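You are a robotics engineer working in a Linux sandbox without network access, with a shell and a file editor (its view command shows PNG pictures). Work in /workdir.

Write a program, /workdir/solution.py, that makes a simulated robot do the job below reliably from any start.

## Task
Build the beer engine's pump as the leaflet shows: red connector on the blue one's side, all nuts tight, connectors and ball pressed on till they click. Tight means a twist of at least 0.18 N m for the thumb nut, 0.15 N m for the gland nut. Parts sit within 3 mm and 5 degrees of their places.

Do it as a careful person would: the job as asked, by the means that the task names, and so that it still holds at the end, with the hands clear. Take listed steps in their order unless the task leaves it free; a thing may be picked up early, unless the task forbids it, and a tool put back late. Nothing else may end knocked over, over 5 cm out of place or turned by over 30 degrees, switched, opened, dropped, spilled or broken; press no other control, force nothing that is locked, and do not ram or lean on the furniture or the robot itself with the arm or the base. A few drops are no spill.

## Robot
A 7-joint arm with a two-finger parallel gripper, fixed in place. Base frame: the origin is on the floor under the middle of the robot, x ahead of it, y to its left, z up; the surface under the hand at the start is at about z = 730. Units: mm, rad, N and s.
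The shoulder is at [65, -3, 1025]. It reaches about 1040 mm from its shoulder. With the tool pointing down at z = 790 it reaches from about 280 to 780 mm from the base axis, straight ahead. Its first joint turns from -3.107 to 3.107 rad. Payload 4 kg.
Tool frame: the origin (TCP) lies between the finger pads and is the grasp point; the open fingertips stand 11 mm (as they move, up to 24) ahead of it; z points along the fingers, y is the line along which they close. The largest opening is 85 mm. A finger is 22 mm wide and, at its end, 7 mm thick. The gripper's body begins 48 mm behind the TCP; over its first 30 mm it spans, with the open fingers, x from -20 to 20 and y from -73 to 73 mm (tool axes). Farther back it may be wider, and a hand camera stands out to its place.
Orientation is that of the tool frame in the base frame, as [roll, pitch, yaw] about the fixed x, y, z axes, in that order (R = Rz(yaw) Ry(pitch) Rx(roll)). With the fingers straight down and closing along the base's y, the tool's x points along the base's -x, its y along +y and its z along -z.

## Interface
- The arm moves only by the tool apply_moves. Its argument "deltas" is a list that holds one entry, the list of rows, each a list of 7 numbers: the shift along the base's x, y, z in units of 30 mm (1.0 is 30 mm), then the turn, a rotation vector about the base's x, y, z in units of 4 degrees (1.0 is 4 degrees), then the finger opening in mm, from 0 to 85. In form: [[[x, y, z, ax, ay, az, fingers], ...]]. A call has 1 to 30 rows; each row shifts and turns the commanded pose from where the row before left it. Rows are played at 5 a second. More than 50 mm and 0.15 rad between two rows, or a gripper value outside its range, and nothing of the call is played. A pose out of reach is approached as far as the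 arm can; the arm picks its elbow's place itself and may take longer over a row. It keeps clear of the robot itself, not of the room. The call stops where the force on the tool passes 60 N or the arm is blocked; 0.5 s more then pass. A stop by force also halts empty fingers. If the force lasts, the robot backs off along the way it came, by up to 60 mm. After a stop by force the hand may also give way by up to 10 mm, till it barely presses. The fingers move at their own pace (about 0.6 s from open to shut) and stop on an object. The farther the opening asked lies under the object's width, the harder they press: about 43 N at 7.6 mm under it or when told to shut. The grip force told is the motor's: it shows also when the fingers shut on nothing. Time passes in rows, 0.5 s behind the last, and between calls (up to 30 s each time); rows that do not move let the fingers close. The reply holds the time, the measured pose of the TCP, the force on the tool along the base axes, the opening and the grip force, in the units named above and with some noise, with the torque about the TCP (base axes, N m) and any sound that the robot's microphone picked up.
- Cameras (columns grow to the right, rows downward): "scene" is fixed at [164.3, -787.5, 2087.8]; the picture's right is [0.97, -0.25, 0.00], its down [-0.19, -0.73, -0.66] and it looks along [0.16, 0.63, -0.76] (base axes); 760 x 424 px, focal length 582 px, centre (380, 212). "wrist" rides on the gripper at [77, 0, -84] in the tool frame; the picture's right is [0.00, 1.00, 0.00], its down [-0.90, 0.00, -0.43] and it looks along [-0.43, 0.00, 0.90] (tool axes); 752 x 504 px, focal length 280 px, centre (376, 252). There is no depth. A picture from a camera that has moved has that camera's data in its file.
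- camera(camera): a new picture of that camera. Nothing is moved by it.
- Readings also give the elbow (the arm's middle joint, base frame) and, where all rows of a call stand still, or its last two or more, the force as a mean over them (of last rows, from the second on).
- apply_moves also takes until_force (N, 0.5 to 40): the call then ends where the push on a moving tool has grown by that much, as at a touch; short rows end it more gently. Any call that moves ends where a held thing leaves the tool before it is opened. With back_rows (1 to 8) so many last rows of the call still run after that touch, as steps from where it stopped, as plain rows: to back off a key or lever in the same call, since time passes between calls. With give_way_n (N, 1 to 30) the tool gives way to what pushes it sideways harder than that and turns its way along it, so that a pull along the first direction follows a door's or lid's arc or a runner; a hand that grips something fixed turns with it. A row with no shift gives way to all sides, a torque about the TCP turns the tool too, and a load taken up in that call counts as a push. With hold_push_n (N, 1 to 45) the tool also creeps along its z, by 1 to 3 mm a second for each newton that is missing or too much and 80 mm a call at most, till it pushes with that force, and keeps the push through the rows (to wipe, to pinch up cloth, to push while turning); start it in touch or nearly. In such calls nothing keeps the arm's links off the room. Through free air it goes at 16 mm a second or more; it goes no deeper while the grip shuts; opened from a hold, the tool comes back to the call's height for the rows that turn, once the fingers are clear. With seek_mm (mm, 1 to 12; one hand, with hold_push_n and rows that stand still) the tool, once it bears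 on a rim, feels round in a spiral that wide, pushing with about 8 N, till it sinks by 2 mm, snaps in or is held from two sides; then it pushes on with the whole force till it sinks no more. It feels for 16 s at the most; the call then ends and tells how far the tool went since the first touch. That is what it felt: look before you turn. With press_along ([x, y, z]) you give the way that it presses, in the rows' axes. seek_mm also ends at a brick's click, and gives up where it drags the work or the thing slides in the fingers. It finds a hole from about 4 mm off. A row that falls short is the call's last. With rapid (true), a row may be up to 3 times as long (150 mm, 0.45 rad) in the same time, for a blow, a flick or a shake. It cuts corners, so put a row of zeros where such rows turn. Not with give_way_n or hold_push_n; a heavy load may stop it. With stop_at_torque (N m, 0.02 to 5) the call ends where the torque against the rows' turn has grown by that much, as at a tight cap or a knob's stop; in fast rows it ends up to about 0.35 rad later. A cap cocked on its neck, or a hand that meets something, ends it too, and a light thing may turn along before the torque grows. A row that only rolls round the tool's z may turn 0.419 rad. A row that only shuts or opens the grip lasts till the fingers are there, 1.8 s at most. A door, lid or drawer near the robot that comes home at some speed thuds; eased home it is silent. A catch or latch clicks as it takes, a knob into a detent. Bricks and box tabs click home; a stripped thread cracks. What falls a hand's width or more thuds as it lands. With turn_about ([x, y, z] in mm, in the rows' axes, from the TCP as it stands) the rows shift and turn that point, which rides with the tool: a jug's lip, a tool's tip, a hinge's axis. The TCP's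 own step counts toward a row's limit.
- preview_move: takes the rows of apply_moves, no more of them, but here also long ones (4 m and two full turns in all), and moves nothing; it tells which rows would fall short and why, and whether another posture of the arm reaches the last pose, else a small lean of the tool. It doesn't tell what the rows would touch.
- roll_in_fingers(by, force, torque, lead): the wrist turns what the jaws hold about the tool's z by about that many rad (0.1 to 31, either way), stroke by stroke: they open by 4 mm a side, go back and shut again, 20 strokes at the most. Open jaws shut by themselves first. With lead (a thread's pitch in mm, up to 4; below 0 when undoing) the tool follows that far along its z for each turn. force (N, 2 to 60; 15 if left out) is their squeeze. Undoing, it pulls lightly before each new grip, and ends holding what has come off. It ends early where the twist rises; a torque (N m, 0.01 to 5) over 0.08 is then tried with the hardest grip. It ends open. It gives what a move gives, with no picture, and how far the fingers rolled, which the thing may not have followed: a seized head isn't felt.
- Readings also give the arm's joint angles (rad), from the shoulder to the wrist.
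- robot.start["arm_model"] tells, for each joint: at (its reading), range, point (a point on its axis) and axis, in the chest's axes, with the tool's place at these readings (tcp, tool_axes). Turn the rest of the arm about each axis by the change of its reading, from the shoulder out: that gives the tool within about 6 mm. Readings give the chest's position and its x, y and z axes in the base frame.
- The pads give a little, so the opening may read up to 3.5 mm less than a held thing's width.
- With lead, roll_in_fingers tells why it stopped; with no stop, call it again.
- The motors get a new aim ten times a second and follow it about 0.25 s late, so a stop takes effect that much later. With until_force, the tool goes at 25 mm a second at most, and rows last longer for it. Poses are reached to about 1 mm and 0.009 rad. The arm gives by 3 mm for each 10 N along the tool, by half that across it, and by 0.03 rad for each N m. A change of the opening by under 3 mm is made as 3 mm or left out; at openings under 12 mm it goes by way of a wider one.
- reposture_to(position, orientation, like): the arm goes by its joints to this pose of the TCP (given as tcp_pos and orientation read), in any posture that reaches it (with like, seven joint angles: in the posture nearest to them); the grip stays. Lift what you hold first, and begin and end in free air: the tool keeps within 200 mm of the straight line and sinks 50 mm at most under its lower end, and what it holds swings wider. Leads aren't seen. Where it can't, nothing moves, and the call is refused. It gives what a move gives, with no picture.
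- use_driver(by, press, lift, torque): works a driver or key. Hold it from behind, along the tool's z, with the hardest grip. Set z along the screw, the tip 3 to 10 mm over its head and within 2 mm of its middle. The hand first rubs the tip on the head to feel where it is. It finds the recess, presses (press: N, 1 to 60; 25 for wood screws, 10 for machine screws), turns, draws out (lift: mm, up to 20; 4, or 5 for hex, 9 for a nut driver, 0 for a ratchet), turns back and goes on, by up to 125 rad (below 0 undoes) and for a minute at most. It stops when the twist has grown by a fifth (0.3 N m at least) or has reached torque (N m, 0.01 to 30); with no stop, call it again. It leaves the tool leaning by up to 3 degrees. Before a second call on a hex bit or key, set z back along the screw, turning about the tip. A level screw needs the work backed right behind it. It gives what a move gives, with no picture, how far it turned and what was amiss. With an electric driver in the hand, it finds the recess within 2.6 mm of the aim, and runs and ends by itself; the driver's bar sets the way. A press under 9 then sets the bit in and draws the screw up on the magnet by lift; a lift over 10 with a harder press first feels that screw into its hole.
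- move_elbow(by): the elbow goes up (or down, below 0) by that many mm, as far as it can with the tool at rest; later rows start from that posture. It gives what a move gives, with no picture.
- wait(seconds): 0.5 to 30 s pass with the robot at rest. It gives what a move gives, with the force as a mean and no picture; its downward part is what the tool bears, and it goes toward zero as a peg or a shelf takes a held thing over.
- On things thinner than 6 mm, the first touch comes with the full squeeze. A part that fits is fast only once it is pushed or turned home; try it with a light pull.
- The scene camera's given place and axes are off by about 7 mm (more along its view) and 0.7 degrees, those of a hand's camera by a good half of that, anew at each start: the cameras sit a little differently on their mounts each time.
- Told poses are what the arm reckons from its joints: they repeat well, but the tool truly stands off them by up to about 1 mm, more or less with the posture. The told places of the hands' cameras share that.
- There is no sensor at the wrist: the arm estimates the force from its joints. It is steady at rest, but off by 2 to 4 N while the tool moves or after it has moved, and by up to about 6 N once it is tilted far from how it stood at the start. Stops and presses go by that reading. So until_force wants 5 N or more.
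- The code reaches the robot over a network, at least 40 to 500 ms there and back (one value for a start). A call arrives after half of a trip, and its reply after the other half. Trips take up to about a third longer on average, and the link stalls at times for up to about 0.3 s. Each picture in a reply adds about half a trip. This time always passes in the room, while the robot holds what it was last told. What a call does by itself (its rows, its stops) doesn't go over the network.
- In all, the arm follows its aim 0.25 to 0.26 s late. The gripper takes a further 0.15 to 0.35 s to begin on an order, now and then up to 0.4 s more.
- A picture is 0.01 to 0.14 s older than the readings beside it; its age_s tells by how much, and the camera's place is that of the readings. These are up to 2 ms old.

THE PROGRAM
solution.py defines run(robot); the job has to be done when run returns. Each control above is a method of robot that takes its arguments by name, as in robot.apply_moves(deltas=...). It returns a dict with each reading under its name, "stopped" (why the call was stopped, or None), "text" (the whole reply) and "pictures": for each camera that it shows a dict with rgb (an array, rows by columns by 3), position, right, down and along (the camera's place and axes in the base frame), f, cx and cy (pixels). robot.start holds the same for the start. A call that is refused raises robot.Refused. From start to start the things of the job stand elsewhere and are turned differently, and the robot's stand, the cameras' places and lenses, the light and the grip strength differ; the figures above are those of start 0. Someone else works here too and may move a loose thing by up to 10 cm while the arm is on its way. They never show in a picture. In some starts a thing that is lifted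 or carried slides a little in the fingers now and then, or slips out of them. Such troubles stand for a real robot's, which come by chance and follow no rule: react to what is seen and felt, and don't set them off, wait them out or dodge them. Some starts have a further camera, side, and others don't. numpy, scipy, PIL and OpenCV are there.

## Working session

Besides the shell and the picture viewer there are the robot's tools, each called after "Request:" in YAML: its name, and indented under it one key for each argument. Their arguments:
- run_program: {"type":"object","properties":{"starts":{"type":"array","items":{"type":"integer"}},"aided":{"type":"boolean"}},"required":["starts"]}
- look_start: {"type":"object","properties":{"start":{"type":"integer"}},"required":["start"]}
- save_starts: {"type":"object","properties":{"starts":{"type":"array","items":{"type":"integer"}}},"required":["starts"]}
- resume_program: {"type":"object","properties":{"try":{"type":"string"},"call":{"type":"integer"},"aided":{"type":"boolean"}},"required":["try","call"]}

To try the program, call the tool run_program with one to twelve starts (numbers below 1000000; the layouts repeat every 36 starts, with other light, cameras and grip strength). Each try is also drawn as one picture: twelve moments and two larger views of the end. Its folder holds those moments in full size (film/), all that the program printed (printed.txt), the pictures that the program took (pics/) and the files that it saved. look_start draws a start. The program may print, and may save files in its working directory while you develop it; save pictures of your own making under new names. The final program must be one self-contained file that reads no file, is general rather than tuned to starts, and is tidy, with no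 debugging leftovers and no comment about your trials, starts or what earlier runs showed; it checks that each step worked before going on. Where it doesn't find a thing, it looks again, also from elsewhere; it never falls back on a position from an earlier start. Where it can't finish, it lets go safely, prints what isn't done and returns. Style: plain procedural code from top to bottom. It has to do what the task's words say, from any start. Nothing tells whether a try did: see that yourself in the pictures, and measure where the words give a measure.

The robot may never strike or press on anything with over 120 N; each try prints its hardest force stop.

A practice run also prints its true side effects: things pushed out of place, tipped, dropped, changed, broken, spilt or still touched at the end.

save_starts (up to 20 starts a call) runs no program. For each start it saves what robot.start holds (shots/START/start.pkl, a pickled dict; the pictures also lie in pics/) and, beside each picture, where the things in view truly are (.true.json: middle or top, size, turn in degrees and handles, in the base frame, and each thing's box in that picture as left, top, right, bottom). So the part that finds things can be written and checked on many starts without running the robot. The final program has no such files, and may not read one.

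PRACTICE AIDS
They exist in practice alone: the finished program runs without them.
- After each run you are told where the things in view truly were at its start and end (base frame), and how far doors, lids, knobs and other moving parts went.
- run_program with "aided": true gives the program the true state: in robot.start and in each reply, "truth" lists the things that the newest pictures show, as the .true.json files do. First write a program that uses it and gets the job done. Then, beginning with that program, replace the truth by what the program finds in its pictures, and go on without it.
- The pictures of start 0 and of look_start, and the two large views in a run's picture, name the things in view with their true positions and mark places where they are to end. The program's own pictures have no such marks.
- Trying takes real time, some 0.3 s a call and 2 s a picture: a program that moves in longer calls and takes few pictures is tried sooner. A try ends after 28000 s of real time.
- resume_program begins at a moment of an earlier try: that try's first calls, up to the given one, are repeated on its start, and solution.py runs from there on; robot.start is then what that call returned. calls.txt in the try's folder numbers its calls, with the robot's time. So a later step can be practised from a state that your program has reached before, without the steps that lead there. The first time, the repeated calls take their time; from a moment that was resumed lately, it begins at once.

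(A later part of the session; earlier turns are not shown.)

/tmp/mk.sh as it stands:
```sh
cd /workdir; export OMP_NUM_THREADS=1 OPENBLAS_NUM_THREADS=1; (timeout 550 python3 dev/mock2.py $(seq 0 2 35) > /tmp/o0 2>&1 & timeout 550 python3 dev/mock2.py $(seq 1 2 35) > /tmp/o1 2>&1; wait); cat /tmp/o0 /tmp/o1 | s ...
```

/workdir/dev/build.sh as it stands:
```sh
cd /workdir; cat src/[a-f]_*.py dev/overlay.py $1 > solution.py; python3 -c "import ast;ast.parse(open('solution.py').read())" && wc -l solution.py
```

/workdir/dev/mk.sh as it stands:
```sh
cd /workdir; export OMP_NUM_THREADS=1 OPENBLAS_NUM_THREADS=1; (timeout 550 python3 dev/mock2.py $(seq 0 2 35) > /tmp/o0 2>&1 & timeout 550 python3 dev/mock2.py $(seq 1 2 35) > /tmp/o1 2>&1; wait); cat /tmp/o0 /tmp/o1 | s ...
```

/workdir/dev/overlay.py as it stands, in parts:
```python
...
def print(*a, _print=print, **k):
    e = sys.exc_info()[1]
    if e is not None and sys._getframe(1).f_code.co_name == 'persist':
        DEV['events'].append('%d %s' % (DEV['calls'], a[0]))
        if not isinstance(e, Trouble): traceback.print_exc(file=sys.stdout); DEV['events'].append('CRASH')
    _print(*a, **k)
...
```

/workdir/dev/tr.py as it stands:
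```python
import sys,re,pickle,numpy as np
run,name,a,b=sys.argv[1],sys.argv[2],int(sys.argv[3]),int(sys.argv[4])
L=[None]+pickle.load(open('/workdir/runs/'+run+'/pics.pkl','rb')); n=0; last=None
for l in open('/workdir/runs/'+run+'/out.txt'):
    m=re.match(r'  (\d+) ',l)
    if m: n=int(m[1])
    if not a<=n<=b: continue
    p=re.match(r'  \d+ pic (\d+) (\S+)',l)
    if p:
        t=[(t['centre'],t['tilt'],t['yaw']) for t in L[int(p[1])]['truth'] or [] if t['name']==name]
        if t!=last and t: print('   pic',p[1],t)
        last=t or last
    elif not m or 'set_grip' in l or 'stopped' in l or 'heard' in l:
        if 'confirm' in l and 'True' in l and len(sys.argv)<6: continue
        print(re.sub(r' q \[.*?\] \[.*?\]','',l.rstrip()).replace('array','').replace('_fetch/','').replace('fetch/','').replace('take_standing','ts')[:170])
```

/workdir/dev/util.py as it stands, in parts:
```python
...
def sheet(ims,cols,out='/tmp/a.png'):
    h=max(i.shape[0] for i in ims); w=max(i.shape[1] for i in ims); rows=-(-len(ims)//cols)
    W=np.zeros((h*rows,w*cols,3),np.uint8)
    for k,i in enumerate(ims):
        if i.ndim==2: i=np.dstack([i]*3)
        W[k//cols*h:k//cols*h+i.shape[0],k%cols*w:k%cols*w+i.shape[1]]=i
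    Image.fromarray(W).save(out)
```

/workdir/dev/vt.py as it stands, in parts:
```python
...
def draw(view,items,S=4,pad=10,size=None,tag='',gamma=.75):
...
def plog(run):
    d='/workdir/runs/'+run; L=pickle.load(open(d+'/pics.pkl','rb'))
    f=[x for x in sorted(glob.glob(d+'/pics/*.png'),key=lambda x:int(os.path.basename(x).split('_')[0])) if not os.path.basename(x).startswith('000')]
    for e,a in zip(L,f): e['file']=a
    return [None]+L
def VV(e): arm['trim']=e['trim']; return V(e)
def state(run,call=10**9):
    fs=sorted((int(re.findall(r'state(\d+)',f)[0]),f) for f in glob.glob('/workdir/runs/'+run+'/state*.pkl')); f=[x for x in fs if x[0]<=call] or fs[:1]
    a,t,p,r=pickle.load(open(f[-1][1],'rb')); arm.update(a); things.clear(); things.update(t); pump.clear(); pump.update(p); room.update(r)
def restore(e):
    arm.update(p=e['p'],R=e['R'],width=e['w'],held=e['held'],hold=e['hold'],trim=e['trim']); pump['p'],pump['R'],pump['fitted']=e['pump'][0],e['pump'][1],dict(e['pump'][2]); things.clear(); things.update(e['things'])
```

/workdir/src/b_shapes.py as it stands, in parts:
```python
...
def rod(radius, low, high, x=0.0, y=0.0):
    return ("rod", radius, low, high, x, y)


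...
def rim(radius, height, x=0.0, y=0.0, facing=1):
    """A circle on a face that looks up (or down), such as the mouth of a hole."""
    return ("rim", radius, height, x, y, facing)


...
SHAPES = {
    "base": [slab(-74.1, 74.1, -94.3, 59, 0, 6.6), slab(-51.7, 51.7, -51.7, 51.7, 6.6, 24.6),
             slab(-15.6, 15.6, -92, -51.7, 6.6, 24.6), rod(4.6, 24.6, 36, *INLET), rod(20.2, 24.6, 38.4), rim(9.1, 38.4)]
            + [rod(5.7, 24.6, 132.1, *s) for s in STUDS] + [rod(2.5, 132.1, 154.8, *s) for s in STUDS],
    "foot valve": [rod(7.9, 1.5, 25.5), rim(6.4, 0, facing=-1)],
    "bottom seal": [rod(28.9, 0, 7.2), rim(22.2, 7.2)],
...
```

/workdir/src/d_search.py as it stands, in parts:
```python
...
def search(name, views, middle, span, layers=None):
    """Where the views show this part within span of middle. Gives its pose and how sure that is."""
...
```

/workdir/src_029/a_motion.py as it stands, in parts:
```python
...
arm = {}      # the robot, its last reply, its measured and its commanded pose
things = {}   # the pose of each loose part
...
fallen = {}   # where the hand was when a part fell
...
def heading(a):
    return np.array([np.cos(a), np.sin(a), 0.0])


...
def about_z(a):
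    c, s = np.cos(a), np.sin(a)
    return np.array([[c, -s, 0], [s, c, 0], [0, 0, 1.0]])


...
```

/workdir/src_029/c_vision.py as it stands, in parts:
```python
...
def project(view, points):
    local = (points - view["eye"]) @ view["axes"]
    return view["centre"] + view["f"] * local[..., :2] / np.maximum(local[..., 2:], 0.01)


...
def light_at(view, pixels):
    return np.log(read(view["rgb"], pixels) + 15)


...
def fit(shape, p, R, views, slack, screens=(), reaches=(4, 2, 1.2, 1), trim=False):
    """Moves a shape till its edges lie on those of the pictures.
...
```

```bash
cd /workdir/dev; for r in 2001 2005 2009; do python3 tr.py 030_start$r "foot valve" 30 190 | grep "pic\|search\|seen\|==" | cut -c1-150; done; cat > t45.py <<'E'
from vt import *
import vt
ims=[]
run='030_start2005'; L=plog(run); state(run,1000); n='bottom seal'
ids=[i for i in range(1,len(L)) if L[i]['tag'].startswith('bottom seal') and 'find' in L[i]['tag']][:8]; print(ids)
for k in (0,4):
    e=L[ids[k+3]]; restore(e); arm['held']=None; things.pop(n,None); fallen[n]=np.array([288,616,730.])
    vs=[VV(L[i]) for i in ids[k:k+4]]
    q,Q,s=search(n,vs,fallen[n],220); print(q,s)
    for i,v in zip(ids[k:k+4],vs): ims.append(draw(v,[(SHAPES[n],q,Q)],size=300,pad=30,tag=str(i)))
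sheet(ims,4)
E
python3 t45.py
```

```text
   pic 14 [([300.0, 583.0, 743.0], 0, 179.0)]
    > search foot valve [301.4  582.42 730.  ] [0. 0. 1.] 0.86
    > search bottom seal [ 41.94 724.5  730.  ] [0. 0. 1.] 0.88
    > search piston [348.67 711.16 730.  ] [0. 0. 1.] 0.86
    > search flap valve [  4.65 573.32 730.  ] [0. 0. 1.] 0.85
    > search top seal [151.15 671.98 730.  ] [0. 0. 1.] 0.83
    > search top block [578.31 412.73 730.  ] [0. 0. 1.] 0.87
    > search thumb nut 1 [211.92 370.52 730.  ] [0. 0. 1.] 0.89
    > search thumb nut 2 [240.76 324.95 730.  ] [0. 0. 1.] 0.89
    > search thumb nut 3 [593.34 253.97 730.  ] [0. 0. 1.] 0.87
    > search thumb nut 4 [310.41 419.96 730.  ] [0. 0. 1.] 0.91
    > search gland seal [167.51 456.38 730.  ] [0. 0. 1.] 0.91
    > search gland nut [674.33 116.98 730.  ] [0. 0. 1.] 0.84
    > search blue connector [549.2   89.62 739.31] [-0.98 -0.2   0.  ] 0.81
    > search red connector [484.94 314.61 739.31] [0.48 0.88 0.  ] 0.85
    > search barrel [225.39 549.31 730.  ] [0. 0. 1.] 0.68
    > search ball [505.34 212.64 737.61] [ 0.22 -0.97  0.12] 0.74
== foot valve 37
   pic 20 [([301.0, 582.0, 772.0], 0, 179.0)]
   pic 21 [([300.0, 578.0, 743.0], 0, 172.0)]
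    > search foot valve [300.87 577.76 730.  ] [0. 0. 1.] 0.72
    > search foot valve [300.94 578.   730.  ] [0. 0. 1.] 0.89
== foot valve 68
   pic 31 [([301.0, 577.0, 772.0], 0, 172.0)]
   pic 32 [([440.0, 502.0, 908.0], 0, 155.0)]
   pic 33 [([440.0, 501.0, 807.0], 0, 155.0)]
   pic 34 [([440.0, 501.0, 769.0], 0, 155.0)]
    > seen_in_place foot valve True [-0.11  0.02 26.  ] [0.89, 0.83] 0.45 [(([-0.49, -0.98, 39.  ]), 0)]
== bottom seal 94
== bottom seal 135
    > search bottom seal [392.74 338.69 730.  ] [0. 0. 1.] 0.85
    > seen_in_place bottom seal True [-0.11  0.62 26.  ] [0.89, 0.89] 0.75 [(([-1.18, -0.42, 30.  ]), 0)]
== barrel 164
   pic 14 [([386.0, 640.0, 743.0], 0, 2.0)]
    > search foot valve [384.11 640.13 730.  ] [0. 0. 1.] 0.89
    > search bottom seal [205.91 642.26 730.  ] [0. 0. 1.] 0.89
    > search piston [281.6  421.13 730.  ] [0. 0. 1.] 0.79
    > search flap valve [280.88 619.48 730.  ] [0. 0. 1.] 0.79
    > search top seal [413.73 394.39 730.  ] [0. 0. 1.] 0.89
    > search top block [794.21 210.49 730.  ] [0. 0. 1.] 0.83
    > search thumb nut 1 [433.79 253.3  730.  ] [0. 0. 1.] 0.86
    > search thumb nut 2 [328.34 546.15 730.  ] [0. 0. 1.] 0.87
    > search thumb nut 3 [679.62 372.97 730.  ] [0. 0. 1.] 0.87
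    > search thumb nut 4 [434.77 685.69 730.  ] [0. 0. 1.] 0.89
    > search gland seal [643.27 417.05 730.  ] [0. 0. 1.] 0.9
    > search gland nut [537.   187.31 730.  ] [0. 0. 1.] 0.81
    > search blue connector [541.94 325.14 739.29] [0.33 0.94 0.  ] 0.86
    > search red connector [576.09 394.98 739.29] [ 1.   -0.06  0.  ] 0.81
    > search barrel [192.77 541.2  730.  ] [0. 0. 1.] 0.63
    > search ball [620.91  97.32 737.61] [0.97 0.22 0.12] 0.69
== foot valve 92
   pic 31 [([385.0, 641.0, 771.0], 1, 2.0)]
   pic 32 [([419.0, 628.0, 738.0], 90, -51.0)]
    > search foot valve [407.03 619.48 737.89] [0.76 0.65 0.  ] 0.74
    > search foot valve [427.38 635.62 737.89] [-0.77 -0.63  0.  ] 0.7
== foot valve 124
   pic 42 [([419.0, 629.0, 767.0], 90, -52.0)]
   pic 43 [([721.0, 18.0, 743.0], 180, -49.0)]
    > search foot valve [718.81  18.39 730.  ] [0. 0. 1.] 0.87
    > search foot valve [719.15  18.07 730.  ] [0. 0. 1.] 0.85
   pic 52 [([721.0, 18.0, 772.0], 179, -49.0)]
   pic 53 [([483.0, 480.0, 910.0], 180, -15.0)]
   pic 54 [([482.0, 480.0, 804.0], 180, -15.0)]
   pic 55 [([483.0, 480.0, 769.0], 180, -15.0)]
   pic 14 [([154.0, 379.0, 743.0], 0, -173.0)]
    > search foot valve [154.14 377.96 730.  ] [0. 0. 1.] 0.86
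    > search bottom seal [ 98.51 464.38 730.  ] [0. 0. 1.] 0.88
    > search piston [128.93 699.58 730.  ] [0. 0. 1.] 0.77
    > search flap valve [374.76 668.65 730.  ] [0. 0. 1.] 0.79
    > search top seal [216.83 529.05 730.  ] [0. 0. 1.] 0.82
    > search top block [609.15 241.99 730.  ] [0. 0. 1.] 0.8
    > search thumb nut 1 [315.58 234.39 730.  ] [0. 0. 1.] 0.91
    > search thumb nut 2 [737.56  53.58 730.  ] [0. 0. 1.] 0.83
    > search thumb nut 3 [686.26 299.29 730.  ] [0. 0. 1.] 0.79
    > search thumb nut 4 [447.6   98.21 730.  ] [0. 0. 1.] 0.75
    > search gland seal [272.11 253.45 730.  ] [0. 0. 1.] 0.9
    > search gland nut [678.32 158.61 730.  ] [0. 0. 1.] 0.76
    > search blue connector [550.25  99.43 739.31] [-0.45  0.89  0.  ] 0.78
    > search red connector [403.85 261.03 739.29] [ 0.85 -0.53  0.  ] 0.85
    > search barrel [297.11 316.86 730.  ] [0. 0. 1.] 0.71
    > search ball [525.72 159.94 737.61] [-0.47  0.87  0.12] 0.81
== foot valve 37
   pic 20 [([154.0, 379.0, 771.0], 1, -174.0)]
   pic 21 [([123.0, 556.0, 738.0], 90, -138.0)]
    > search foot valve [130.45 544.56 737.89] [-0.68  0.73  0.  ] 0.85
    > search foot valve [113.39 565.77 737.89] [ 0.67 -0.74  0.  ] 0.72
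== foot valve 68
   pic 31 [([123.0, 556.0, 767.0], 90, -138.0)]
   pic 32 [([328.0, 582.0, 738.0], 90, 172.0)]
   pic 34 [([329.0, 582.0, 767.0], 90, 172.0)]
   pic 35 [([326.0, 583.0, 743.0], 0, 152.0)]
    > search foot valve [325.67 582.92 730.  ] [0. 0. 1.] 0.94
    > search foot valve [325.65 583.02 730.  ] [0. 0. 1.] 0.93
   pic 44 [([326.0, 583.0, 772.0], 0, 152.0)]
   pic 45 [([418.0, 403.0, 909.0], 0, 118.0)]
   pic 46 [([417.0, 402.0, 807.0], 0, 118.0)]
   pic 47 [([417.0, 403.0, 769.0], 0, 118.0)]
    > seen_in_place foot valve True [ 0.13 -0.84 26.  ] [0.77, 0.81] 0.39 [(([ 0.16, -0.33, 39.  ]), 0)]
== bottom seal 148
== bottom seal 170
    > search bottom seal [109.47 466.13 730.  ] [0. 0. 1.] 0.88
[62, 63, 64, 65, 66, 67, 68, 69]
[286.43 616.13 730.  ] 0.92044723
[286.23 615.83 730.  ] 0.86593944
```

View /tmp/a.png

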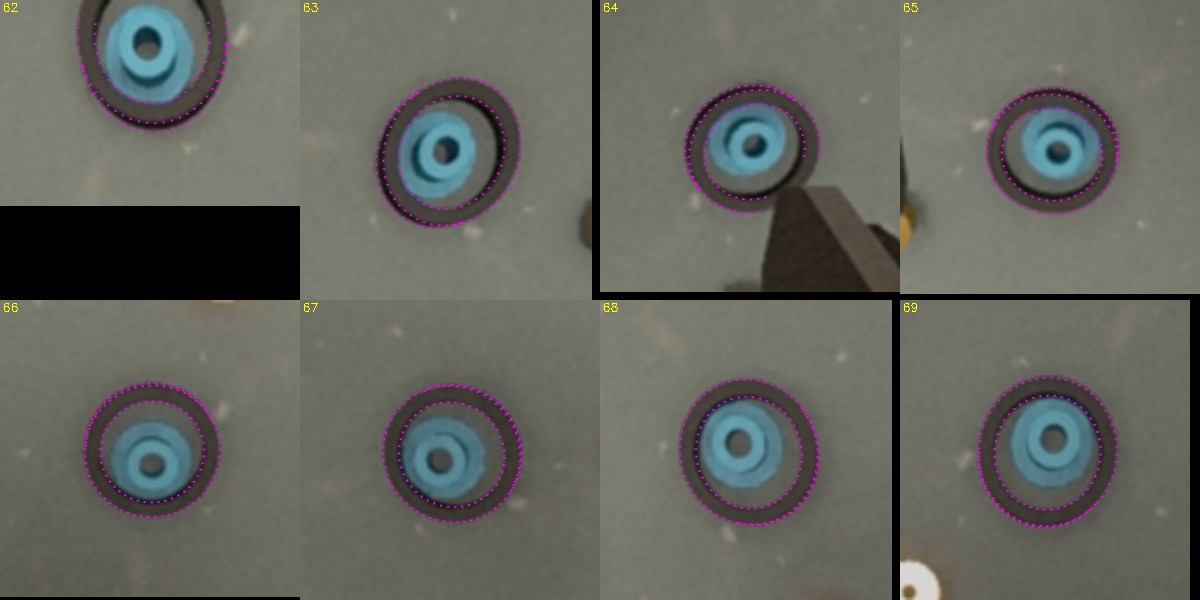

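```bash
cd /workdir/dev; cat > t46.py <<'E'
from vt import *
import vt
ims=[]
n='foot valve'
def crop(v,c,tag,half=22):
    u=project(v,np.array(c)); d=np.linalg.norm(v['eye']-c); h=int(half*280/d)+3
    x,y=int(u[0]),int(u[1])
    if not(h<x<752-h and h<y<504-h): return
    im=v['rgb'][y-h:y+h,x-h:x+h].clip(0,255).astype(np.uint8); im=cv2.resize(im,(250,250),interpolation=cv2.INTER_CUBIC); cv2.putText(im,tag,(2,11),0,.4,(255,255,0)); ims.append(im)
for run,ids in (('030_start2005',(30,33,37,38,39,40,41,47,48,49,51,52)),('030_start2009',(22,26,27,28,29,30,33,39,40,41,43,44))):
    L=plog(run); state(run,1000)
    for i in ids:
        t=[t for t in L[i]['truth'] if t['name']==n]
        if t: crop(VV(L[i]),t[0]['centre'],'%d tilt %d'%(i,t[0]['tilt']))
sheet(ims,6)
E
python3 t46.py
```

```text
(no output)
```

View /tmp/a.png

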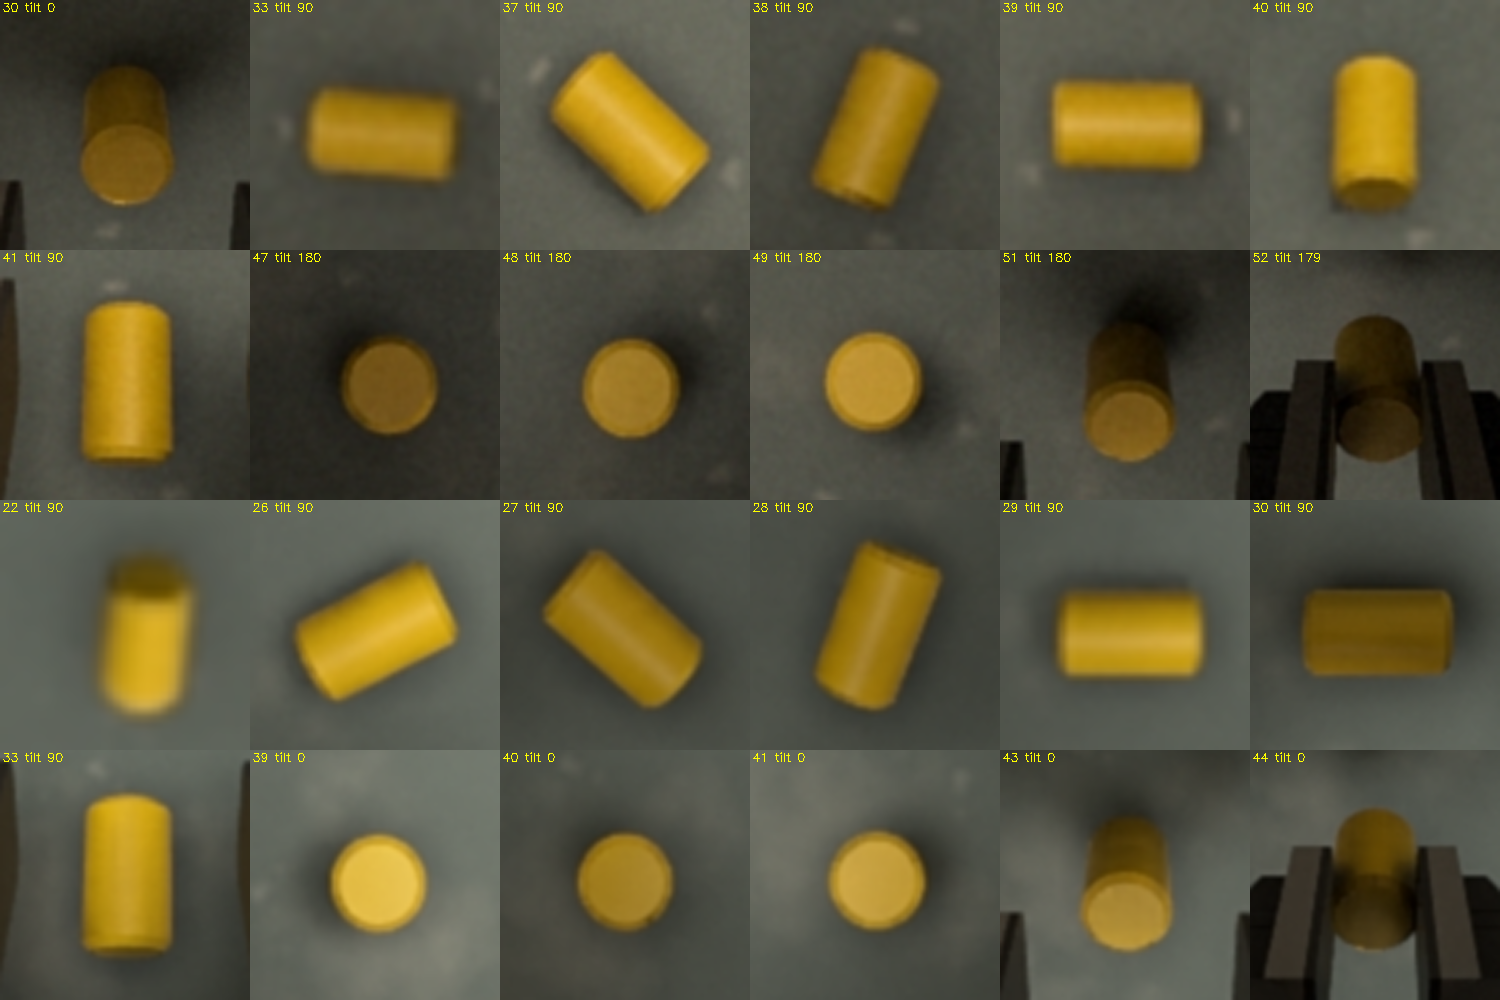

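```bash
cd /workdir/dev; cat > t47.py <<'E'
from vt import *
import vt
n='foot valve'
def prof(v,c):
    rs=np.arange(4.5,9.5,.1); a=np.arange(0,6.28,.1)
    pts=np.array([[c+r*heading(x) for x in a] for r in rs]); l=light_at(v,project(v,pts)).mean(2)
    g=abs(np.gradient(l,axis=0)).mean(1); return rs,g
for run,ids in (('030_start2005',(47,48,49)),('030_start2009',(39,40,41)),('030_start2001',(26,27,28))):
    L=plog(run); state(run,1000); vs=[VV(L[i]) for i in ids]; p,R=L[ids[0]]['things'][n]
    print(run,[t['tilt'] for t in L[ids[0]]['truth'] if t['name']==n])
    p,R,s=fit(SHAPES[n],p,R,vs,[4,4,0,0,0,0])
    for v in vs:
        print('  ',[round(fit([rim(r,26)],p,R,[v],[.1,.1,0,0,0,0],(),(.5,))[2],2) for r in np.arange(6,8.1,.2)])
S=[rod(7.9,1.5,25.1),rim(6.4,0,facing=-1),rim(6.9,26)]
for run,ids in (('030_start2005',(37,38,39)),('030_start2005',(40,41)),('030_start2009',(26,27,28)),('030_start2009',(29,30)),('030_start2009',(33,))):
    L=plog(run); state(run,1000); vs=[VV(L[i]) for i in ids]; p,R=L[ids[-1]]['things'][n]
    a=fit(S,p,R,vs,[4,4,0,0,0,.1]); b=fit(S,p+R[:,2]*26,about_z(np.pi)@R,vs,[4,4,0,0,0,.1])
    t=[t for t in L[ids[0]]['truth'] if t['name']==n][0]; print(run,ids,R[:,2],t['yaw'],round(a[2],3),round(b[2],3))
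E
python3 t47.py
```

```text
030_start2005 [180]
   [0.39, 0.57, 0.75, 0.79, 0.76, 0.6, 0.49, 0.52, 0.64, 0.75, 0.84]
   [0.41, 0.59, 0.69, 0.79, 0.67, 0.52, 0.44, 0.47, 0.66, 0.85, 0.96]
   [0.36, 0.52, 0.66, 0.72, 0.71, 0.66, 0.66, 0.67, 0.7, 0.83, 0.9]
030_start2009 [0]
   [0.41, 0.64, 0.83, 0.94, 0.92, 0.77, 0.58, 0.52, 0.69, 0.89, 0.98]
   [0.47, 0.62, 0.69, 0.71, 0.63, 0.57, 0.46, 0.56, 0.74, 0.91, 0.93]
   [0.43, 0.67, 0.86, 0.95, 0.9, 0.73, 0.52, 0.51, 0.71, 0.91, 0.99]
030_start2001 [0]
   [0.3, 0.47, 0.62, 0.67, 0.71, 0.74, 0.69, 0.7, 0.82, 0.9, 0.91]
   [0.4, 0.56, 0.63, 0.76, 0.77, 0.68, 0.68, 0.68, 0.75, 0.85, 0.9]
   [0.47, 0.65, 0.85, 0.91, 0.83, 0.71, 0.66, 0.62, 0.73, 0.87, 0.94]
030_start2005 (37, 38, 39) [0.76 0.65 0.  ] -51.0 0.631 0.7
030_start2005 (40, 41) [-0.78 -0.63  0.  ] -51.0 0.762 0.802
030_start2009 (26, 27, 28) [-0.68  0.73  0.  ] -138.0 0.693 0.694
030_start2009 (29, 30) [ 0.67 -0.74  0.  ] -138.0 0.764 0.755
030_start2009 (33,) [-0.12 -0.99  0.  ] 172.0 0.798 0.793
```

```bash
cd /workdir; bash dev/mk.sh 2>&1 | tail -5; bash dev/build.sh; rm -rf src_031; cp -r src src_031
```

```text
36
1812 solution.py
```

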